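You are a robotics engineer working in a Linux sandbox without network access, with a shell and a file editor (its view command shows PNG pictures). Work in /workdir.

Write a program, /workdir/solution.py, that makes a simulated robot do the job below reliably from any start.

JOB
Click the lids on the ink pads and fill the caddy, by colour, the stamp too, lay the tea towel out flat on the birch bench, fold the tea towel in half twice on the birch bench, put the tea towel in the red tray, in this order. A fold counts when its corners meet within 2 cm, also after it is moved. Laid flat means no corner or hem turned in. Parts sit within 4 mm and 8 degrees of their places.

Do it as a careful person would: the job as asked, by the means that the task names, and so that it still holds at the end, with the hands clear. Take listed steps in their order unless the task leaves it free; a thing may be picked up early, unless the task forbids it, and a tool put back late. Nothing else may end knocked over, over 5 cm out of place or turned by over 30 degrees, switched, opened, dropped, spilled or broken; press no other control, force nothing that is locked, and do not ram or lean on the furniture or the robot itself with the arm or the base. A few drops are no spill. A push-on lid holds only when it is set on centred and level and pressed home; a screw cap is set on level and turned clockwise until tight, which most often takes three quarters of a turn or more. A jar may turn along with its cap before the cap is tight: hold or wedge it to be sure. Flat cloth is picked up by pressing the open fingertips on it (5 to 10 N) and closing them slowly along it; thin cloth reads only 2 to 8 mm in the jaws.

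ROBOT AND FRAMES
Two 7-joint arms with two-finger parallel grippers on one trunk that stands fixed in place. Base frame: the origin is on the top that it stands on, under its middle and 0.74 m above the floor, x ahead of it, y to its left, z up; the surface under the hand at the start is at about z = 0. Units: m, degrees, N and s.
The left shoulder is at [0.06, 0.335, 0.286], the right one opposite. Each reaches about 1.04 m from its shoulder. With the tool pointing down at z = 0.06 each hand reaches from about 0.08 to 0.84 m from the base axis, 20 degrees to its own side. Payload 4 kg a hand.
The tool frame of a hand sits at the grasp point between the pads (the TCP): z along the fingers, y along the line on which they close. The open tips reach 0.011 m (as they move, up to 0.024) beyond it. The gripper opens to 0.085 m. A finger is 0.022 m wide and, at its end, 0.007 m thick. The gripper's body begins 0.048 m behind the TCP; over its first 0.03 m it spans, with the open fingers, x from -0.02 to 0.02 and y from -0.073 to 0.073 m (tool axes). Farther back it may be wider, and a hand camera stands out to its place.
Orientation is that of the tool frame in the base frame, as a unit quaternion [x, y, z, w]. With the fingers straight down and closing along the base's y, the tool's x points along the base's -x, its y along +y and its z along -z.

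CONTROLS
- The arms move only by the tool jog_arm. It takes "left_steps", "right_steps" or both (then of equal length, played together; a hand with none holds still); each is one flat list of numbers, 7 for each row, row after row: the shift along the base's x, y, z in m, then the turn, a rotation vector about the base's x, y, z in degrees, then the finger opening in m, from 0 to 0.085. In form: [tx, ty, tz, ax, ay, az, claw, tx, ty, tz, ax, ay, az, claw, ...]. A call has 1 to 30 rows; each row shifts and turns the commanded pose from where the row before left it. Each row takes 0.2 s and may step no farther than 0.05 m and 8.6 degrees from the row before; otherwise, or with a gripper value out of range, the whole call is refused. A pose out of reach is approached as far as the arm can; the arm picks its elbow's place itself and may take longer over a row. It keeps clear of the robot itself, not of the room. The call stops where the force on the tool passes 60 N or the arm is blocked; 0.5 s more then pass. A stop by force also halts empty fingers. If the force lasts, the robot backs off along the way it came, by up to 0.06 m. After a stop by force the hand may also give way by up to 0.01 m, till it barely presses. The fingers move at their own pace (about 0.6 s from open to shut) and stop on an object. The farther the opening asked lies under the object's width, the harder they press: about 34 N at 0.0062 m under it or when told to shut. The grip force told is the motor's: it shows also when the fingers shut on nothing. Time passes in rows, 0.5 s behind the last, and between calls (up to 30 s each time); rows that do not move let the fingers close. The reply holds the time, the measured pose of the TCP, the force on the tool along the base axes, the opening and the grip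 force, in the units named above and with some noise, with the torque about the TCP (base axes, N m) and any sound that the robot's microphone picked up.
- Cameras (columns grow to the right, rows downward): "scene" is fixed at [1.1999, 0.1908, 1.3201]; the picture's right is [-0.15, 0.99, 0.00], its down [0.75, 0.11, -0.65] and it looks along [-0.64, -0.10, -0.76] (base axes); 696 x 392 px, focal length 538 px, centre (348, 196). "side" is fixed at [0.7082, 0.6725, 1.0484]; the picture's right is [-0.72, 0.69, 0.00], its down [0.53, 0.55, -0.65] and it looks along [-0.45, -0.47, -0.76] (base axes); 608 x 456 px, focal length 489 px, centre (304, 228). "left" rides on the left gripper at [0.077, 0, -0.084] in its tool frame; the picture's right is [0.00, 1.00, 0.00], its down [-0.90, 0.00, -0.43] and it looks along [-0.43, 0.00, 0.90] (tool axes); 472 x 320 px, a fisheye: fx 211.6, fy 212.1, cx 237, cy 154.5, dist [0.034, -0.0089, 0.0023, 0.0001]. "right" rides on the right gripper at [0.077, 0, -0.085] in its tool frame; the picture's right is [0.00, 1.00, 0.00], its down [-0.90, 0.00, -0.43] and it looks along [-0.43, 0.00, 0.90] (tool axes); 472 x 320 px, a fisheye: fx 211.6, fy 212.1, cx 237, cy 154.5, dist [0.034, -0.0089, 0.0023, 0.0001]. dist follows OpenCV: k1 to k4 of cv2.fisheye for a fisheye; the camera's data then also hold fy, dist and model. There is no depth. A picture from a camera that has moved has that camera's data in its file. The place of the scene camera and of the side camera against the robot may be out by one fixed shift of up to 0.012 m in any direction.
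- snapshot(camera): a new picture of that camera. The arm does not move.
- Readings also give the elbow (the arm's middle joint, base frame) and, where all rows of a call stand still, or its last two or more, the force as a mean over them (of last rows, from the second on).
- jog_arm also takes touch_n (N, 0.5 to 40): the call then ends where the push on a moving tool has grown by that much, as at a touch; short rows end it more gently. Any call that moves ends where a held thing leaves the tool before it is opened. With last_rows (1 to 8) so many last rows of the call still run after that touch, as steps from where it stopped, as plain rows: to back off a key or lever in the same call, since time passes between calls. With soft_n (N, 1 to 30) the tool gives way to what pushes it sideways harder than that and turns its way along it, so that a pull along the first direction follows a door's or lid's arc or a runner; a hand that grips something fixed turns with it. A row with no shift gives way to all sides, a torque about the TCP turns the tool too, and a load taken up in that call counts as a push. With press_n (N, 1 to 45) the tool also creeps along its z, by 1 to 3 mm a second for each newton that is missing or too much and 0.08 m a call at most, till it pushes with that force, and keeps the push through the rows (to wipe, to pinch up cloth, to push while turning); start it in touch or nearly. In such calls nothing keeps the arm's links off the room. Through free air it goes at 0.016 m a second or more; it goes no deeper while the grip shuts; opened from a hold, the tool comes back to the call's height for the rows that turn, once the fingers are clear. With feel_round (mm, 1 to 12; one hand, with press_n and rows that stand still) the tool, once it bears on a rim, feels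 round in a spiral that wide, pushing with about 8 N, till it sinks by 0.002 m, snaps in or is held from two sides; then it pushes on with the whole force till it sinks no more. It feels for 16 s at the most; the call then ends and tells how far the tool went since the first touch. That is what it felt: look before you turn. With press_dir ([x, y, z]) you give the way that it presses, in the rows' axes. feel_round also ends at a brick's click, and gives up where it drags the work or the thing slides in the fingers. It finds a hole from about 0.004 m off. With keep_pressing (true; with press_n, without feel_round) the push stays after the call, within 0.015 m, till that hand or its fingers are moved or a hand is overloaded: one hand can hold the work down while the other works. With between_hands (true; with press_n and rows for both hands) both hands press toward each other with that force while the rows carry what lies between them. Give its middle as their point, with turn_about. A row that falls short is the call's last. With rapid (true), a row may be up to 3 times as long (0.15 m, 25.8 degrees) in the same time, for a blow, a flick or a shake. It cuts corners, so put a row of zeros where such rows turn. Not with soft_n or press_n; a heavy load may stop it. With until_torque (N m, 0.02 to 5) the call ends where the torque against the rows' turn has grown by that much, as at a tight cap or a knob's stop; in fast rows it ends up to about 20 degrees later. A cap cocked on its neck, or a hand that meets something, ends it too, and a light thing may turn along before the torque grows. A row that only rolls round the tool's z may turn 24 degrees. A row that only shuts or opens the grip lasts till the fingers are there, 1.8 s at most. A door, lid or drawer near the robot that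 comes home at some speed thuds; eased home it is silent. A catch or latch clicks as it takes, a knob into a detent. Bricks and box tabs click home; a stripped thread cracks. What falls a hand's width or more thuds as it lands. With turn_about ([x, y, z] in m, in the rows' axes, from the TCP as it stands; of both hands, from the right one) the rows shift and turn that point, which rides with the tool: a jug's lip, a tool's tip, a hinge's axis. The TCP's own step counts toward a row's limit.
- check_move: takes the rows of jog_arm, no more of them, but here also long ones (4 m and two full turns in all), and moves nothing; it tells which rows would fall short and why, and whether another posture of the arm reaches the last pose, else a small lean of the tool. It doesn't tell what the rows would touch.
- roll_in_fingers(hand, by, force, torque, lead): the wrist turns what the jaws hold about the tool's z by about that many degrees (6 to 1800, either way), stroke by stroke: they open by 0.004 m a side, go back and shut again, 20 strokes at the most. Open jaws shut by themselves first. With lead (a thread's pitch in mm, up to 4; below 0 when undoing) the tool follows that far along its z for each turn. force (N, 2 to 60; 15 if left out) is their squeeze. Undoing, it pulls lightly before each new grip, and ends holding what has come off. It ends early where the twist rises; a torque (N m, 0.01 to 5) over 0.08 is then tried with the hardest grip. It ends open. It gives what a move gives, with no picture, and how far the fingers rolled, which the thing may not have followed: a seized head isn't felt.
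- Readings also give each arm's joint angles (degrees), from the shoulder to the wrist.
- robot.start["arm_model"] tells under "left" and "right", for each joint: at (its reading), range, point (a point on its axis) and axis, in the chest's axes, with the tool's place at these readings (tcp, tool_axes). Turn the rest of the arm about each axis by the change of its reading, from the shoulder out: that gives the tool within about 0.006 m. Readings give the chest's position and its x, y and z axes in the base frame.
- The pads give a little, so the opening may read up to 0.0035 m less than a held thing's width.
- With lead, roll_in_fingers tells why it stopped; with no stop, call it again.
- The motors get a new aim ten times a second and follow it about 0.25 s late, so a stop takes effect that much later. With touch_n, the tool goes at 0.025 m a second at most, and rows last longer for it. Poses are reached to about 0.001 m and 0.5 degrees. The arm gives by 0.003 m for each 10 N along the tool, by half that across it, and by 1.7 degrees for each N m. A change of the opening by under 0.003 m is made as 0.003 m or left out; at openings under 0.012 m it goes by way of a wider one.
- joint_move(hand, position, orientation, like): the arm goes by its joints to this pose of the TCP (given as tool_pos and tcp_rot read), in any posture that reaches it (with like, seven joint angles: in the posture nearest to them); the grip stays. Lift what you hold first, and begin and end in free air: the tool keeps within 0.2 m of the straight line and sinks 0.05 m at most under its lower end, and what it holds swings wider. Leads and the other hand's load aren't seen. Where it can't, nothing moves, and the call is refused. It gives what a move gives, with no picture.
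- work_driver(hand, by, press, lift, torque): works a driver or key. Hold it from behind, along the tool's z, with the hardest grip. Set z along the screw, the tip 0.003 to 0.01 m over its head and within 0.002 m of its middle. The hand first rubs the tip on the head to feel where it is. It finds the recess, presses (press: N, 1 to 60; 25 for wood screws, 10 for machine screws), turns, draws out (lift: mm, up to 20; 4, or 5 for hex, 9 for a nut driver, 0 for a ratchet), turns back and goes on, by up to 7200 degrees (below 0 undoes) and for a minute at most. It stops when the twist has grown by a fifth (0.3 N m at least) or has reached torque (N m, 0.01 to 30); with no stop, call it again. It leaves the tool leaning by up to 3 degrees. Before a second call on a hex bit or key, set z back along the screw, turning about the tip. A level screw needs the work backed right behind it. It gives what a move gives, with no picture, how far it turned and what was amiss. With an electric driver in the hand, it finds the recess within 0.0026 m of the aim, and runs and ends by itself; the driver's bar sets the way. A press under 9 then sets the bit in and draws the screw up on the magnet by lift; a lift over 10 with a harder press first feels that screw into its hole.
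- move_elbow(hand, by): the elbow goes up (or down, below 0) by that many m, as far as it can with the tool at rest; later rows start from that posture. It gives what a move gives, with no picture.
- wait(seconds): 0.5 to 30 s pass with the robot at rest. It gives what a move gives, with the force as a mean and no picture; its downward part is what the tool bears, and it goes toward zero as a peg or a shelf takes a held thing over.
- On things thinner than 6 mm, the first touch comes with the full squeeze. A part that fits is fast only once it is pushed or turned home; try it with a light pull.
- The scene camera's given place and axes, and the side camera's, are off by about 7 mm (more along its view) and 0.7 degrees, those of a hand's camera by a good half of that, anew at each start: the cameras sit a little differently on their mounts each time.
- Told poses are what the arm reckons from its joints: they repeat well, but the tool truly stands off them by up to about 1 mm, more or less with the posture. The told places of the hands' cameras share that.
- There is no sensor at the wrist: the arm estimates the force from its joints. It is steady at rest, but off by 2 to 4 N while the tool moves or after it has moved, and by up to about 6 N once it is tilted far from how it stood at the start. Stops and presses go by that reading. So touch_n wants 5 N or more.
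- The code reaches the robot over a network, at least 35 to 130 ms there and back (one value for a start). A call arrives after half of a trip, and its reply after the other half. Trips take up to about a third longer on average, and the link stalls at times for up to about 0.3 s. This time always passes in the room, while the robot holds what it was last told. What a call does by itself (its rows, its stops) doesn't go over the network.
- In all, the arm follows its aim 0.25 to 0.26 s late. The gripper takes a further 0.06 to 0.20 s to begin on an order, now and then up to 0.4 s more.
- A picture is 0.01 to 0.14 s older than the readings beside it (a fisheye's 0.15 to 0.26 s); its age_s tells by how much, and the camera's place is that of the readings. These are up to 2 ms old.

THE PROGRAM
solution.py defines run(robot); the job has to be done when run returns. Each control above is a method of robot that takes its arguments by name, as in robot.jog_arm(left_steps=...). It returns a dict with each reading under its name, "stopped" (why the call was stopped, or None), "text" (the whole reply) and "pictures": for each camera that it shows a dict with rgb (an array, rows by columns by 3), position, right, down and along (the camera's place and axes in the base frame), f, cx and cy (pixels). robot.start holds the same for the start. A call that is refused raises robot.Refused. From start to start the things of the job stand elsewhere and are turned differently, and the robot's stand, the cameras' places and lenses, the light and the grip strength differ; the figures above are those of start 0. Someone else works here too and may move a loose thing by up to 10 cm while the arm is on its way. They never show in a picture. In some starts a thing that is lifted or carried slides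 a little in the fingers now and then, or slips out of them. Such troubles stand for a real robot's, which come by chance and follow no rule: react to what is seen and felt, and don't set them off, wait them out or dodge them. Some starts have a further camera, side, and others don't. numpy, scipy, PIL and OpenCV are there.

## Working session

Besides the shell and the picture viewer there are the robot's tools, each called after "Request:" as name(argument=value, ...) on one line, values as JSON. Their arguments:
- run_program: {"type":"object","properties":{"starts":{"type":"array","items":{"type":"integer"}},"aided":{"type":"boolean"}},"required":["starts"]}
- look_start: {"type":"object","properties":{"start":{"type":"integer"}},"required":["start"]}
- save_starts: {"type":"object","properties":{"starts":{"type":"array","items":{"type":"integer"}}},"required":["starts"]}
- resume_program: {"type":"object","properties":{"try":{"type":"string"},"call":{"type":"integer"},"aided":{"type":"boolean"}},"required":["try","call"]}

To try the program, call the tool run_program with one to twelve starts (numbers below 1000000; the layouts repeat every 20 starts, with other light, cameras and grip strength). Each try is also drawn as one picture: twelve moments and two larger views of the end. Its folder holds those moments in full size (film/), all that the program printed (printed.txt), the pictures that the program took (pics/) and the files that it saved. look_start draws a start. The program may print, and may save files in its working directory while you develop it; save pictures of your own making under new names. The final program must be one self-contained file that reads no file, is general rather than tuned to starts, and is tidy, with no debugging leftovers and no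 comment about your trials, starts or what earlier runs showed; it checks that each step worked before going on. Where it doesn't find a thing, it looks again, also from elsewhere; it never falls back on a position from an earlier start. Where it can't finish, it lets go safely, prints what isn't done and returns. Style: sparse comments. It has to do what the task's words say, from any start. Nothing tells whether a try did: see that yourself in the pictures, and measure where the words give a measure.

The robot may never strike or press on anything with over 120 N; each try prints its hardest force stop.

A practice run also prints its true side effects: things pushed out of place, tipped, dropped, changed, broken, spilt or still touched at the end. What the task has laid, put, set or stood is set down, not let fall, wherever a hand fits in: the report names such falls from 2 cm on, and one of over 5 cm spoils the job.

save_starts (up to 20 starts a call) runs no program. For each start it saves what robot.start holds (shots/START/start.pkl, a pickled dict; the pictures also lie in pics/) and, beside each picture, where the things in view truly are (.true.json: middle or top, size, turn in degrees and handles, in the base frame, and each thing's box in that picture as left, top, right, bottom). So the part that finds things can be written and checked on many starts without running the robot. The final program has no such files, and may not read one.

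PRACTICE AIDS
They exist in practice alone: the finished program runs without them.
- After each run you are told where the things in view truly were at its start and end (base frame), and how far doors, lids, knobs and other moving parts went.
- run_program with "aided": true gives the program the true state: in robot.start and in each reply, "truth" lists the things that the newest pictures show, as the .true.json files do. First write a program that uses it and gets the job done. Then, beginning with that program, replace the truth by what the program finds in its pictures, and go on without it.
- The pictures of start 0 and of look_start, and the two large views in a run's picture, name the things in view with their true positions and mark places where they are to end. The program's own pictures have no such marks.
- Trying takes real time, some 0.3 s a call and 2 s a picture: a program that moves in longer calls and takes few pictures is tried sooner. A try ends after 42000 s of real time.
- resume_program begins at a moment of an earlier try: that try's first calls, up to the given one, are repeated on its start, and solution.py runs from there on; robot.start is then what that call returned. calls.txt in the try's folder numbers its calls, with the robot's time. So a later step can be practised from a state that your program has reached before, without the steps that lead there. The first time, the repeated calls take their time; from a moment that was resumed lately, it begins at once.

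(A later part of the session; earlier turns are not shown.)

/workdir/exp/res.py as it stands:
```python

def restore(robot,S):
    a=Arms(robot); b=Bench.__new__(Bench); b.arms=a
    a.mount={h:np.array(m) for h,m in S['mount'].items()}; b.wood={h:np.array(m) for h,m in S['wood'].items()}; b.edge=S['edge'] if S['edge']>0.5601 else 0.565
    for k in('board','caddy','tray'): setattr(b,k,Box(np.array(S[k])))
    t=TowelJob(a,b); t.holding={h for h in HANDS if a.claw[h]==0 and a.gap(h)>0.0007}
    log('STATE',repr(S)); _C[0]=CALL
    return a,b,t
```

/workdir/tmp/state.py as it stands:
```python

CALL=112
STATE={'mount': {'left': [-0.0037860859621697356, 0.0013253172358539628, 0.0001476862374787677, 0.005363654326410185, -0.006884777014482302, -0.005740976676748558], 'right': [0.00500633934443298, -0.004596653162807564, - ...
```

```bash
cd /workdir && ls . src exp dev && wc -l src/* && cat b.sh bt.sh br.sh && cat src/a_core.py
```

```text
.:
__pycache__
b.sh
br.sh
bt.sh
dev
exp
pics
runs
shots
solution.py
src
start0
tmp

dev:
l.sh
last.sh
lib.py
masks.py
mont.py
rim.py
surv.py
tab.py
tl.sh

exp:
c1.py
dbg.py
dbg_ink.py
dbg_towel.py
e1.py
e2.py
e3.py
e4.py
e5.py
e6.py
e7.py
e8.py
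e9.py
e_cloth_face.py
f_towel_042.py
f_towel_C.py
f_towel_P.py
f_towel_Q.py
f_towel_face.py
f_towel_flip.py
f_towel_straddle.py
lib3.py
lib4.py
r_b.py
r_f1.py
r_fold.py
r_ink.py
r_p2.py
r_t1.py
res.py
x.py

src:
a_core.py
b_sight.py
c_bench.py
d_ink.py
e_cloth.py
f_towel.py
  312 src/a_core.py
  256 src/b_sight.py
  111 src/c_bench.py
  312 src/d_ink.py
  101 src/e_cloth.py
  343 src/f_towel.py
 1435 total
#!/bin/bash
cd /workdir; cat "$@" > solution.py; python3 -m py_compile solution.py
#!/bin/bash
cd /workdir; ./b.sh src/[a-f]_*.py exp/dbg.py exp/dbg_ink.py exp/dbg_towel.py "$@"
#!/bin/bash
# br.sh RUN CALL script
cd /workdir; (echo; echo "CALL=$2"; grep -m1 ^STATE runs/$1/log.txt | sed 's/^STATE /STATE=/') > tmp/state.py; ./bt.sh exp/res.py tmp/state.py $3
"""Caps the ink pads, fills the caddy, then spreads, folds and trays the tea towel."""
import itertools

import cv2
import numpy as np
from scipy import ndimage, optimize
from scipy.spatial.transform import Rotation as Rot

HANDS = ("left", "right")
SIDE = {"left": 1.0, "right": -1.0}
OTHER = {"left": "right", "right": "left"}
OPEN = 0.085
UP = np.array([0.0, 0.0, 1.0])
SHOULDER = {h: np.array([0.06, 0.335 * SIDE[h], 0.286]) for h in HANDS}
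WRIST = 0.31                # from the wrist's centre to the TCP
ARM_SPAN = (0.262, 0.72)    # from the shoulder to the wrist's centre
UPPER_ARM, FOREARM = 0.42, 0.314
WRIST_BEND = 112
TIP = 0.0235                # from the TCP to the shut fingertips
LENS = np.array([0.077, 0.0, -0.085])


class Trouble(Exception):
    """A step did not work."""


# ---------------------------------------------------------------- geometry

def norm(v):
    return float(np.linalg.norm(v))


def unit(v):
    return np.asarray(v, float) / max(norm(v), 1e-9)


def at(xy, z):
    return np.array([xy[0], xy[1], z], float)


def heading(deg):
    return np.array([np.cos(np.radians(deg)), np.sin(np.radians(deg))])


def bearing(v):
    return float(np.degrees(np.arctan2(v[1], v[0])))


def wrap(deg, period=360.0):
    return (deg + period / 2) % period - period / 2


def down(yaw=0.0, lean=0.0):
    """Fingers down; a positive lean swings the tips toward the camera's side."""
    return Rot.from_euler("ZY", [yaw, 180.0 + lean], degrees=True)


def turned(rotvec):
    return Rot.from_rotvec(rotvec, degrees=True)


def finger_reach(gap):
    return float(np.interp(gap, [0.02, 0.037, 0.055, 0.065, 0.085], [TIP, 0.0225, 0.0194, 0.0172, 0.0106]))


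def arm_vector(hand, position, rotation):
    return position - rotation.apply(UP * WRIST) - SHOULDER[hand]


def yaw_and_tilt(rotation):
    back = -rotation.apply(UP)
    tilt = unit(np.cross(UP, back)) * np.degrees(np.arccos(np.clip(back[2], -1, 1)))
    return bearing(-(turned(-tilt) * rotation).apply([1, 0, 0])), tilt


def wrist_roll(hand, position, rotation):
    """How far the last joint is from the middle of its range."""
    return wrap(yaw_and_tilt(rotation)[0] - bearing(arm_vector(hand, position, rotation)) - SIDE[hand] * 167)


def overreach(hand, position, rotation):
    """1 if the wrist is too far from the shoulder or bent too much, -1 if too near or almost straight, else 0."""
    arm = arm_vector(hand, position, rotation)
    span, out = norm(arm), unit(arm)
    if not ARM_SPAN[0] < span < ARM_SPAN[1]:
        return np.sign(span - 0.5)
    up, along = unit(UP - out * out[2]), (UPPER_ARM ** 2 - FOREARM ** 2 + span ** 2) / (2 * span)
    forearm = unit(arm - out * along - up * np.sqrt(UPPER_ARM ** 2 - along ** 2))
    if forearm @ rotation.apply(UP) < np.cos(np.radians(WRIST_BEND)):
        return 1
    return -int(np.cross(forearm, rotation.apply(UP)) @ np.cross(up, out) < 0.2)


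def reachable(hand, position, rotation):
    return not overreach(hand, position, rotation) and abs(wrist_roll(hand, position, rotation)) < 160


def eased(hand, position, rotation):
    """The pose, tilted about the fingertips as far as the arm needs to reach it."""
    tip = position + rotation.apply(UP * TIP)
    for _ in range(60):
        way = overreach(hand, position, rotation)
        if not way:
            break
        rotation = turned(way * unit(np.cross(rotation.apply(UP), arm_vector(hand, position, rotation)))) * rotation
        position = tip - rotation.apply(UP * TIP)
    return position, rotation


def tip_pose(xy, height, rotation):
    return at(xy, height) - rotation.apply(UP * TIP), rotation


def lens_pose(xy, height, rotation):
    return at(xy, height) - rotation.apply(LENS), rotation


class View:
    """A picture with its camera model."""

    def __init__(self, pic, mount=np.zeros(6)):
        self.rgb = np.asarray(pic["rgb"], np.float32)
        self.told = np.array([pic[k] for k in ("position", "right", "down", "along")], float)
        self.f = np.array([pic["f"], pic.get("fy", pic["f"])], float)
        self.c = np.array([pic["cx"], pic["cy"]], float) - 0.5
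        self.fisheye = pic.get("model") == "fisheye"
        self.dist = np.array(pic["dist"], float)[:4] if self.fisheye else np.zeros(4)
        self.clear = np.ones(self.rgb.shape[:2], bool)
        self.remount(mount)

    def remount(self, mount):
        self.pos = self.told[0] + mount[:3] @ self.told[1:]
        self.axes = Rot.from_rotvec(mount[3:]).as_matrix() @ self.told[1:]

    def _bend(self, t):
        k, s = self.dist, t * t
        return t * (1 + s * (k[0] + s * (k[1] + s * (k[2] + s * k[3]))))

    def project(self, points):
        q = (np.asarray(points, float) - self.pos) @ self.axes.T
        if not self.fisheye:
            return q[..., :2] / np.maximum(q[..., 2:], 1e-3) * self.f + self.c
        r = np.maximum(np.hypot(q[..., 0], q[..., 1]), 1e-9)
        scale = self._bend(np.arctan2(r, q[..., 2])) / r
        return q[..., :2] * scale[..., None] * self.f + self.c

    def rays(self, pixels):
        m = (np.asarray(pixels, float) - self.c) / self.f
        r = np.maximum(np.linalg.norm(m, axis=-1, keepdims=True), 1e-9)
        t = r if self.fisheye else np.arctan(r)
        for _ in range(6 if self.fisheye else 0):
            t = t * r / self._bend(t)
        return np.concatenate([m / r * np.sin(t), np.cos(t)], -1) @ self.axes

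    def on_plane(self, pixels, z):
        d = self.rays(pixels)
        return self.pos + d * (z - self.pos[2]) / np.minimum(d[..., 2:], -1e-3)

    def hide_robot(self, hand, readings):
        """Mask the rim of the lens, this hand's fingers, the trunk and the arms."""
        rays = self.rays(np.dstack(np.indices(self.clear.shape)[::-1]))
        hidden = (rays @ self.axes[2] < 0.48).astype(np.uint8)
        balls = [(UP * z, 0.06) for z in np.arange(0.0, 0.5, 0.05)]
        for h in HANDS:
            tcp, rot = np.array(readings[h + "_tool_pos"]), Rot.from_quat(readings[h + "_tcp_rot"])
            gap = readings[h + "_finger_gap"]
            y, z = gap / 2, finger_reach(gap)
            frames = [(0.011, y, y + 0.008, z), (0.012, y, y + 0.016, z - 0.034),
                      (0.016, y - 0.002, y + 0.031, z - 0.042), (0.021, 0.005, 0.075, -0.075), (0.021, 0.005, 0.075, -0.11)]
            blocks = [[(i * x, s * w, d) for x, *ys, d in pair for w in ys for i in (-1, 1)]
                      for pair in zip(frames, frames[1:]) for s in (-1, 1)]
            blocks.append(list(itertools.product((-0.036, 0.036), (-0.04, 0.04), (-0.066, -0.11))))
            for block in blocks:
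                corners = tcp + rot.apply(block)
                if h == hand or np.all((corners - self.pos) @ self.axes[2] > 0):
                    cv2.fillConvexPoly(hidden, cv2.convexHull(np.int32(self.project(corners) + 0.5)), 1)
            balls += [(at(SHOULDER[h], z), 0.08) for z in np.arange(0.0, 0.35, 0.05)]
            if h != hand:
                wrist, elbow = tcp - rot.apply(UP * WRIST), np.array(readings[h + "_elbow"])
                balls += [(tcp - rot.apply(UP * d), 0.03 + 0.2 * d) for d in np.linspace(0.09, WRIST, 7)]
                balls += [(tcp + rot.apply(LENS - UP * 0.015), 0.04)]
                balls += [(p, 0.085) for p in np.linspace(wrist, elbow, 8)]
        for centre, radius in balls:
            distance = max(norm(centre - self.pos), radius * 1.05)
            hidden[rays @ unit(centre - self.pos) > np.sqrt(1 - (radius / distance) ** 2)] = 1
        self.clear = cv2.dilate(hidden, np.ones((7, 7))) == 0


# ---------------------------------------------------------------- the robot

class Arms:
    """Absolute moves and pictures on top of the robot's relative rows."""

    def __init__(self, robot):
        self.robot = robot
        self.now = dict(robot.start)
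        self.aim = {h: (self.pos(h), self.rot(h)) for h in HANDS}
        self.snaps = 0
        self.mount = {h: np.zeros(6) for h in HANDS}
        self.claw = {h: 0.0 if self.now[h + "_grasp_force"] > 5 else min(OPEN, self.gap(h)) for h in HANDS}

    def pos(self, hand):
        return np.array(self.now[hand + "_tool_pos"], float)

    def rot(self, hand):
        return Rot.from_quat(self.now[hand + "_tcp_rot"])

    def gap(self, hand):
        return float(self.now[hand + "_finger_gap"])

    def force(self, hand):
        return np.array(self.now[hand + "_ft_force"], float)

    def call(self, name, **args):
        try:
            reply = getattr(self.robot, name)(**args)
        except self.robot.Refused as refusal:
            raise Trouble(f"the robot refused {name}: {refusal}") from refusal
        self.now.update(reply)
        self.snaps += sum("heard" in line and "snap" in line for line in reply["text"].splitlines())
        return reply

    def look(self, hand):
        view = View(self.call("snapshot", camera=hand)["pictures"][hand], self.mount[hand])
        view.hide_robot(hand, self.now)
        return view

    def wait(self, seconds):
        return self.call("wait", seconds=seconds)

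    def rows(self, rows, **options):
        count = len(next(iter(rows.values())))
        for i in range(0, count, 30):
            steps = {h + "_steps": [float(x) for x in np.ravel(r[i:i + 30])] for h, r in rows.items()}
            reply = self.call("jog_arm", **steps, **options)
            for h, r in rows.items():
                self._track(h, r[i:i + 30], bool(reply["stopped"]) or "press_n" in options)
            if reply["stopped"]:
                break
        return reply

    def _track(self, hand, rows, lost):
        """Follow the commanded pose, which the next rows start from."""
        p, r = self.aim[hand]
        for row in rows:
            p, r = p + row[:3], Rot.from_rotvec(row[3:6], degrees=True) * r
        miss, turn = self.pos(hand) - p, (self.rot(hand) * r.inv()).as_rotvec()
        resting = norm(rows[-1][:3]) < 0.006 and norm(rows[-1][3:6]) < 1.5
        trust = float(lost or norm(self.force(hand)) < 7 and (resting or norm(miss) > 0.005))
        self.aim[hand] = (p + trust * miss, Rot.from_rotvec(trust * turn) * r)

    def follow(self, paths, speed=0.22, spin=40.0, settle=0, **options):
        """paths: hand -> list of (position, rotation or None); the hands pass them together."""
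        rows = {h: [] for h in paths}
        last = {h: self.aim[h] for h in paths}
        for poses in zip(*paths.values()):
            legs = {}
            for h, (p, r) in zip(paths, poses):
                r = last[h][1] if r is None else r
                legs[h] = np.r_[p - last[h][0], (r * last[h][1].inv()).as_rotvec(degrees=True)]
                last[h] = (np.asarray(p, float), r)
            seconds = max(max(norm(d[:3]) / speed, norm(d[3:]) / spin) for d in legs.values())
            n = max(1, int(np.ceil(seconds / 0.2)))
            for h, d in legs.items():
                rows[h] += [np.r_[d / n, self.claw[h]]] * n
        return self.rows({h: r + [np.r_[np.zeros(6), self.claw[h]]] * settle for h, r in rows.items()}, **options)

    def go(self, paths, **options):
        """Like follow, but within the arms' reach and turning the way round that the wrists allow."""
        fine = {}
        for h, poses in paths.items():
            fine[h], (p0, r0) = [], self.aim[h]
            roll = -SIDE[h] * self.now[h + "_joint angles"][6]
            roll += wrap(wrist_roll(h, p0, r0) - roll)
            for p1, r1 in poses:
                p1, r1 = eased(h, np.asarray(p1, float), r0 if r1 is None else r1)
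                (yaw0, tilt0), (yaw1, tilt1) = yaw_and_tilt(r0), yaw_and_tilt(r1)
                swing = wrist_roll(h, p1, r1) - roll
                swing += wrap(yaw1 - yaw0 - swing)
                fine[h] += [eased(h, p0 + (p1 - p0) * s, turned(tilt0 + (tilt1 - tilt0) * s) * down(yaw0 + swing * s))
                            for s in (1 / 3, 2 / 3, 1.0)]
                p0, r0, roll = p1, r1, wrist_roll(h, p1, r1)
        reply = self.follow(fine, **options)
        for h in paths:
            self.raise_elbow(h)
        return reply

    def raise_elbow(self, hand):
        """Turns of the wrist swing the elbow aside, toward the other arm too; put it back on top."""
        arm = unit(arm_vector(hand, self.pos(hand), self.rot(hand)))
        inward, elbow = SIDE[hand] * unit(np.cross(arm, UP)), self.now[hand + "_elbow"] - SHOULDER[hand]
        aside, above = elbow @ inward, elbow @ unit(UP - arm * arm[2])
        if aside > 0.07 or aside < -0.2:
            try:
                self.call("move_elbow", hand=hand, by=float(np.clip(np.hypot(aside, above) - above, 0.02, 0.3)))
            except Trouble:
                pass

    def move(self, hand, position, rotation=None, **options):
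        return self.follow({hand: [(np.asarray(position, float), rotation)]}, **options)

    def shift(self, hand, delta, **options):
        return self.move(hand, self.aim[hand][0] + delta, **options)

    def grip(self, hands, opening, steps=1, hold=0, **options):
        rows = {}
        for h in [hands] if isinstance(hands, str) else hands:
            ramp = np.linspace(min(OPEN, max(self.gap(h), 0.0)), opening, steps + 1)[1:]
            rows[h] = [np.r_[np.zeros(6), g] for g in list(ramp) + [opening] * hold]
            self.claw[h] = opening
        return self.rows(rows, **options)
```

```bash
cd /workdir && cat src/f_towel.py
```

```text
# ---------------------------------------------------------------- handling the towel

OVERHANG = 0.031
SLANT = 50                  # of the fingers against the towel's length, in a grip by the faces
BITE = 0.024


class TowelJob:
    def __init__(self, arms, bench):
        if bench.edge is None or bench.tray is None:
            raise Trouble("the bench's edge or the red tray is not in sight")
        self.arms, self.bench = arms, bench
        self.holding = set()

    def spot(self, back, aside=0.0):
        """So far from the bench's front edge and from the middle of the bare lane."""
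        low, high = self.bench.lane()
        spare = max((high - low - TOWEL[1]) / 2 - 0.03, 0.0)
        return np.array([self.bench.edge - 0.01 - back, np.clip(0.0, (low + high) / 2 - spare, (low + high) / 2 + spare) + aside])

    # Looking

    def see(self, stations, z=0.003):
        self.arms.go({h: [pose] for h, pose in stations.items()}, settle=1)
        return Cloth(self.bench, {h: self.arms.look(h) for h in stations}, z)

    def overview(self, centre, height=0.38, z=0.003):
        for hand in HANDS:
            self.arms.claw[hand] = OPEN
        return self.see({h: lens_pose(centre + [0, SIDE[h] * 0.1], height, down(SIDE[h] * 90, 12)) for h in HANDS}, z)

    def survey(self):
        """Take the bench's edge and the tray's place anew, from close by."""
        arms, bench = self.arms, self.bench
        arms.claw = dict.fromkeys(HANDS, OPEN)
        arms.go({h: [lens_pose(self.spot(0.06, SIDE[h] * 0.12), 0.3, down(SIDE[h] * 20, 20))] for h in HANDS}, settle=1)
        bench.sharpen_edge([arms.look(h) for h in HANDS])
        for height in (0.36, 0.44, 0.52):
            if bench.see_tray("left", self.view_of_tray(height)):
                return
        raise Trouble("the red tray is not in sight")

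    def view_of_tray(self, height):
        self.arms.go({"left": [lens_pose(self.bench.tray.centre - [0, 0.03], height, down(90, 32))], "right": [self.aside("right")]}, settle=1)
        return self.arms.look("left")

    def cloth_in_tray(self):
        """The outline of what covers the tray's floor, or None."""
        tray = self.bench.tray
        plan = Plan(self.view_of_tray(0.36), tray.centre, 0.2, 0.01, 0.0015)
        red = paints(plan.rgb, self.bench.wood["left"])["tray"]
        return plan.largest(closed(opened(~red & plan.clear & (tray.depth(plan.xy) > 0.0), 3), 12), 0.006)

    def aside(self, hand):
        return tip_pose(self.spot(0.15, SIDE[hand] * 0.3), 0.22, down(SIDE[hand] * 45))

    # Handling

    def carry(self, paths, **options):
        """Move, and notice if the cloth has left a hand."""
        reply = self.arms.go(paths, **options)
        lost = {h for h in self.holding if self.arms.gap(h) < 0.0007}
        self.holding -= lost
        if lost:
            raise Trouble("the tea towel is not in the fingers")
        goals = {h: p + (self.arms.rot(h) if r is None else r).apply(UP * TIP) for h, (*_, (p, r)) in paths.items()}
        if "touch_n" not in options and (reply["stopped"] or any(norm(self.tips(h) - goals[h]) > 0.025 for h in paths)):
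            raise Trouble("a hand did not get to its place")

    def sweep(self, stops, span, yaw, lean=0.0, turn=0.0, **options):
        """Both hands abreast, mirroring each other, through stops of place, height and pitch."""
        frame = turned(UP * turn)
        self.carry({h: [tip_pose(xy + heading(turn + 90) * SIDE[h] * span / 2, z, frame * turned([0, pitch, 0]) * down(SIDE[h] * yaw, lean))
                        for xy, z, pitch in stops] for h in HANDS}, **options)

    def pinch(self, grips, top=0.006):
        """grips: hand -> spot, rotation, opening."""
        arms = self.arms
        for hand, (_, _, opening) in grips.items():
            arms.claw[hand] = opening
        for height, speed in ((top + 0.065, 0.22), (top, 0.08)):
            self.carry({h: [tip_pose(spot, height, rotation)] for h, (spot, rotation, _) in grips.items()}, speed=speed)
        arms.rows({h: [np.r_[np.zeros(6), arms.claw[h]]] * 5 + [np.zeros(7)] * 2 for h in grips}, press_n=7)
        arms.claw.update(dict.fromkeys(grips, 0.0))
        if any(arms.now[h + "_grasp_force"] < 15 for h in grips):
            arms.wait(0.5)
        self.holding |= set(grips)
        self.carry({h: [(arms.aim[h][0] + UP * 0.03, None)] for h in grips})

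    def pinch_tip(self, hand, cloth, tip, depth):
        spot, inward, opening = cloth.straddle(tip, depth)
        rotation = down(bearing(-inward))
        if abs(wrist_roll(hand, at(spot, TIP), rotation)) > 155:
            rotation = down(bearing(inward))
        self.pinch({hand: (spot, rotation, opening)})

    def release(self, hands, opening=0.04, away=(0.0, 0.0)):
        self.arms.grip(hands, opening)
        self.holding -= set(hands)
        self.arms.follow({h: [(self.arms.aim[h][0] + at(away, z), None) for z in (0.02, 0.07)] for h in hands}, speed=0.12)

    def tips(self, hand):
        return self.arms.pos(hand) + self.arms.rot(hand).apply(UP * TIP)

    def span(self):
        return norm(self.tips("left") - self.tips("right"))

    def stretch(self, most):
        """Draw the hands apart till the cloth between them is taut."""
        step = unit(self.tips("left") - self.tips("right")) * (most - self.span()) / 2
        self.carry({h: [(self.arms.aim[h][0] + SIDE[h] * step, None)] for h in HANDS}, touch_n=5, speed=0.025)
        return self.span()

    def put_down(self):
        """Get both hands up and free, with the towel on the bench."""
        arms, hands = self.arms, sorted(self.holding)
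        arms.go({h: [(arms.aim[h][0] + UP * max(0.0, 0.14 - self.tips(h)[2]), None)] for h in HANDS}, speed=0.12)
        if hands:
            half = np.clip(self.span() / 2, 0.055, 0.09) * (len(hands) - 1)
            arms.go({h: [tip_pose(self.spot(0.22, SIDE[h] * half), z, down(SIDE[h] * 90, 40)) if h in hands else self.aside(h)
                         for z in (0.4, 0.05)] for h in HANDS}, speed=0.18)
            self.release(hands)

    # Spreading

    def take_from_tray(self):
        line = self.cloth_in_tray()
        if line is None:
            raise Trouble("the tea towel is not in sight")
        self.pinch({"left": ((3 * line.mean(0) + self.bench.tray.centre) / 4, down(90), 0.05)}, 0.02)
        self.carry({"left": [tip_pose(self.spot(0.17, 0.17), 0.42, down(120))]})
        return "left"

    def take_heap(self):
        try:
            cloth = self.overview(self.spot(0.23, 0.02))
        except Trouble:
            return self.take_from_tray()

        def merit(tip):
            room = min(-Box(corners).depth(tip) for corners, top in self.bench.obstacles() if top > 0.01)
            room = min(room, self.bench.edge + 0.01 - tip[0], tip[0] - 0.08, 0.04)
            return 3 * room + 0.1 * norm(tip - cloth.points.mean(0)) - np.sqrt(len(cloth.near(tip, 0.07)) * cloth.cell)

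        tip = max((cloth.tip(heading(angle)) for angle in range(0, 360, 20)), key=merit)
        hand = "left" if tip[1] < -0.03 else "right"
        self.arms.go({OTHER[hand]: [self.aside(OTHER[hand])]})
        self.pinch_tip(hand, cloth, tip, 0.022)
        return hand

    def take_lowest(self, holder):
        """Let the towel hang, trail its lowest tip on the bench and pinch that with the other hand."""
        taker, side = OTHER[holder], SIDE[holder]
        path = [tip_pose(self.spot(back, side * y), z, down(side * 150)) for back, y, z in (
            (0.2, 0.0, 0.4), (0.05, -0.07, 0.54), (0.27, 0.03, 0.33), (0.415, 0.1, 0.16))]
        self.arms.claw[taker] = OPEN
        self.carry({holder: path[:2], taker: [self.aside(taker)] * 2})
        self.carry({holder: path[2:]}, speed=0.2)
        tip = self.spot(0.12, -side * 0.04)
        for height in (0.3, 0.26, 0.26):
            above = tip
            cloth = self.see({taker: lens_pose(above, height, down(-side * 25, 18))})
            tip = cloth.tip(heading(-side * 25))
            if cloth.shows(tip) and norm(tip - above) < 0.09:
                break
        self.pinch_tip(taker, cloth, tip, 0.019)

    def take_diagonal(self):
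        """Hand over hand, till the hands hold opposite corners; tells the hand with the newer grip."""
        for turn in range(8):
            try:
                holder = next(iter(self.holding), None) or self.take_heap()
                taker = OTHER[holder]
                self.take_lowest(holder)
                span = min(self.span(), 0.4)
                self.sweep([(self.spot(0.2), 0.22, 0)], span, 90, turn=SIDE[holder] * 35)
                self.sweep([(self.spot(0.15, 0.03), 0.3, 0)], span, 90)
                if self.stretch(0.525) > 0.495 - 0.005 * turn:
                    return taker
                self.carry({h: [tip_pose(self.spot(back, SIDE[h] * y), z, down(SIDE[h] * 120))]
                            for h, back, y, z in ((taker, 0.17, 0.04, 0.36), (holder, 0.25, 0.16, 0.2))})
                self.release([holder], 0.06, [0, SIDE[holder] * 0.04])
            except Trouble as trouble:
                print(f"Trying again: {trouble}.")
                if len(self.holding) > 1:
                    self.put_down()
        raise Trouble("two opposite corners of the tea towel were not found")

    def take_short_hem(self, kept):
        """Lay the two hanging corners out; the one nearer to the kept hand ends that hand's short hem."""
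        free = OTHER[kept]
        self.sweep([(self.spot(back), z, 0) for back, z in ((0.35, 0.27), (0.15, 0.07), (0.07, 0.055))], self.span() - 0.012, 90)
        self.carry({free: [tip_pose(self.spot(0.07, SIDE[free] * 0.2), 0.05, down(SIDE[free] * 90))]})
        self.release([free], 0.06)
        self.arms.claw[free] = OPEN
        cloth = self.see({free: lens_pose(self.spot(0.27, SIDE[kept] * 0.04), 0.27, down(SIDE[free] * 170, 15))})
        tip = cloth.tip(heading(180 - SIDE[kept] * 22))
        if abs(norm(tip - self.tips(kept)[:2]) - TOWEL[1] + 0.035) > 0.05:
            raise Trouble("the tea towel's next corner does not show")
        self.pinch_tip(free, cloth, tip, 0.016)

    def lay_out(self):
        """Held by a short hem: let it hang and draw it in over the bench's edge."""
        self.sweep([(self.spot(0.17), 0.22, 0), (self.spot(0.13), 0.44, 0)], 0.24, 135)
        span = self.stretch(TOWEL[1] + 0.005)
        if not -0.085 < span - TOWEL[1] < 0.0:
            raise Trouble("the hands do not hold a short hem")
        self.sweep([(self.spot(back), z, pitch) for back, z, pitch in (
            (-0.045, 0.43, -20), (-0.045, 0.31, -10), (0.255, 0.06, 0), (0.425, 0.016, 15))], span - 0.006, 135)
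        self.release(HANDS)

    def spread(self):
        self.take_short_hem(self.take_diagonal())
        self.lay_out()
        cloth = self.overview(self.spot(0.235))
        sides, missing = cloth.shape()
        if cloth.area < 0.92 * TOWEL.prod() or missing > 0.011 or np.abs(sides - np.repeat(TOWEL, 2)).max() > 0.03:
            raise Trouble("the tea towel does not lie flat")
        return cloth

    # Folding

    def check_fold(self, cloth, size):
        """Layers that miss each other make the outline too large or notch its corners."""
        sides, missing = cloth.shape()
        excess = sides - np.repeat(size, 2)
        if excess.max() > 0.011 or excess.min() < -0.02 or missing > 0.011 or cloth.area < 0.92 * size.prod():
            raise Trouble("the corners of the tea towel do not meet")
        return cloth

    def fold_once(self, cloth):
        """Lift it by the middles of the short hems, so that the halves hang together, and lay it on its side."""
        corners = np.array([cloth.corner(q)[0] for q in QUADRANTS])
        near, far = corners[2:].mean(0), corners[:2].mean(0)
        self.pinch({"left": (cloth.inside(near, far, 0.014), down(bearing(near - far)), 0.045),
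                    "right": (cloth.inside(far, near, 0.014), down(bearing(far - near)), 0.045)})
        span, drop = self.span(), TOWEL[1] / 2
        self.carry({h: [(self.arms.aim[h][0] + UP * drop, None)] for h in HANDS}, speed=0.15)
        self.sweep([(self.spot(0.235, y), z, 0) for y, z in (
            (0.16, drop), (0.11, drop - 0.035), (0.04, drop - 0.055), (-0.04, 0.4 * drop), (-0.1, 0.012))], span, 90, turn=90, speed=0.13)
        self.release(HANDS, 0.025, [0, -0.035])
        return self.check_fold(self.overview(self.spot(0.235)), TOWEL / [1, 2])

    def slide_out(self, cloth):
        """Press on the far end and slide it a little over the bench's edge; tells the y of its corners."""
        arms = self.arms
        left, right = (cloth.corner(q)[0] for q in QUADRANTS[:2])
        middle, width, turn = (left + right) / 2, norm(left - right), bearing(left - right) - 90
        arms.claw = dict.fromkeys(HANDS, 0.0)
        self.sweep([(middle - heading(turn) * 0.04, z, 0) for z in (0.06, 0.012)], width - 0.036, 270, -12, turn)
        goals = {h: np.array([self.bench.edge + OVERHANG - 0.04, middle[1] + SIDE[h] * (width / 2 - 0.018)]) for h in HANDS}
        arms.rows({h: [np.zeros(7)] * 4 + [np.r_[(goals[h] - self.tips(h)[:2]) / 14, np.zeros(5)]] * 14 for h in HANDS}, press_n=5)
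        log([(goals[h], self.tips(h)) for h in HANDS])
        self.carry({h: [(arms.aim[h][0] + UP * 0.06, None)] for h in HANDS})
        return {h: middle[1] + SIDE[h] * width / 2 for h in HANDS}

    def take_far_end(self, cloth, layers):
        """Clamp both far corners by their faces; tells the span and how much cloth lies beyond the fingertips."""
        arms, sides = self.arms, self.slide_out(cloth)

        def pose(hand, x, y, z, gap=OPEN):
            rotation = turned([0, 52, 0]) * down(SIDE[hand] * 90, SLANT)
            lower_tip = rotation.apply([0, -SIDE[hand] * gap / 2, finger_reach(gap)])
            return np.array([self.bench.edge + x, sides[hand] + SIDE[hand] * (y - BITE), z]) - lower_tip, rotation

        arms.claw = dict.fromkeys(HANDS, OPEN)
        self.carry({h: [pose(h, 0.028, 0.05, 0.05)] for h in HANDS})
        self.carry({h: [pose(h, 0.025, 0.05, -0.036), pose(h, 0.013, 0.04, -0.036)] for h in HANDS}, speed=0.1)
        for out in (0.013, 0.016, 0.02):
            self.carry({h: [pose(h, out, 0, -0.036)] for h in HANDS}, speed=0.08, settle=1)
            if not arms.follow({h: [pose(h, out, 0, 0.007)] for h in HANDS}, touch_n=8, speed=0.025)["stopped"]:
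                break
        else:
            self.carry({h: [pose(h, 0.06, 0.05, z) for z in (-0.036, 0.1)] for h in HANDS}, speed=0.1)
            raise Trouble("the fingers do not get past the bench's edge")
        wrist(arms, 'open'); towel(arms, 'open')
        gaps = np.linspace(OPEN, 0, 8)
        ways = {h: np.diff([pose(h, out, 0, 0.007, gap)[0] for gap in [*gaps, 0, 0, 0]], axis=0) for h in HANDS}
        arms.rows({h: [np.r_[step, 0, 0, 0, gap] for step, gap in zip(ways[h], [*gaps, 0, 0])] for h in HANDS})
        arms.claw = dict.fromkeys(HANDS, 0.0)
        self.holding = set(HANDS)
        log([(arms.gap(h), self.tips(h), arms.force(h)) for h in HANDS])
        if not all(layers * 0.0007 < arms.gap(h) < 0.014 for h in HANDS):
            self.slip_off(0)
            raise Trouble("not all layers of the tea towel are in the fingers")
        return self.span(), OVERHANG - out

    def slip_off(self, turn):
        """Draw the fingers out of a grip by the faces."""
        self.arms.grip(HANDS, max(map(self.arms.gap, HANDS)) + 0.012)
        self.holding = set()
        self.arms.go({h: [(self.arms.aim[h][0] + turned(UP * turn).apply([x, SIDE[h] * y, z]), None)
                          for x, y, z in ((0.02, 0.025, 0.018), (0.03, 0.05, 0.06))] for h in HANDS}, speed=0.08)

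    def fold_again(self, cloth):
        """Hang it by the far end, draw the lower half in over the edge and bring the held end back onto the other."""
        span, free = self.take_far_end(cloth, 2)
        self.sweep([(self.spot(0.05), 0.22, 30)], span, 90, SLANT)
        for allowance in (0.0, 0.002, 0.004):
            self.sweep([(self.spot(back), z, 0) for back, z in ((0.14, 0.45), (-0.045, 0.45), (-0.045, 0.31), (0.335, 0.27), (0.32, 0.2), (0.275, 0.13))],
                       span, 90, SLANT - 5, speed=0.18, settle=1)
            lower = Cloth(self.bench, {h: self.arms.look(h) for h in HANDS}, 0.004, self.tips("left")[0] + 0.02)
            (left, notch), (right, _) = map(lower.corner, QUADRANTS[:2])
            log('  LOWER', left, right, norm(left - right), notch)
            if abs(norm(left - right) - TOWEL[1] / 2) < 0.006 + allowance and notch < 0.006 + allowance and left[0] < self.bench.edge - 0.015:
                break
        else:
            raise Trouble("the layers of the tea towel have shifted")
        turn = bearing(left - right) - 90
        goal = (left + right) / 2 - heading(turn) * (free + 0.003)
        self.sweep([(goal - heading(turn) * 0.03, 0.07, 35), (goal, 0.026, 45)], span, 90, SLANT, turn, speed=0.08)
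        self.slip_off(turn)
        return self.check_fold(self.overview(goal - [0.07, 0], 0.28, 0.006), TOWEL / 2)

    def put_in_tray(self, cloth):
        tray, length = self.bench.tray, TOWEL[0] / 2
        (span, _), turn = self.take_far_end(cloth, 4), bearing(tray.axes[0])
        start = (self.tips("left") + self.tips("right"))[:2] / 2
        self.sweep([(start - [0.05, 0], 0.14, 30), (start - [0.14, 0], length + 0.06, 0)], span, 90, SLANT, speed=0.15)
        self.sweep([(tray.centre + tray.axes[0] * x, z, pitch) for x, z, pitch in (
            (-0.11, length + 0.06, 0), (-0.115, length + 0.005, 0), (-0.05, 0.8 * length, 15), (0.035, 0.5 * length, 35), (0.072, 0.06, 40))],
            span, 90, SLANT - 5, turn, speed=0.15)
        self.slip_off(turn)
        line = self.cloth_in_tray()
        log('TRAY', line is not None and (Box(line).half * 2000, cv2.contourArea(np.float32(line)) / TOWEL.prod(), tray.depth(line).min()))
        if line is None or np.abs(2 * np.sort(Box(line).half)[::-1] - TOWEL / 2).max() > 0.018 or tray.depth(line).min() < 0.002:
            raise Trouble("the tea towel does not lie folded in the tray")

    # The job

    def run(self):
        for _ in range(6):
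            try:
                self.spread()
                self.survey()
                self.put_in_tray(self.fold_again(self.fold_once(self.overview(self.spot(0.235)))))
                return
            except Trouble as trouble:
                print(f"Starting on the tea towel again: {trouble}.")
                self.put_down()
        raise Trouble("the tea towel would not stay folded")
```

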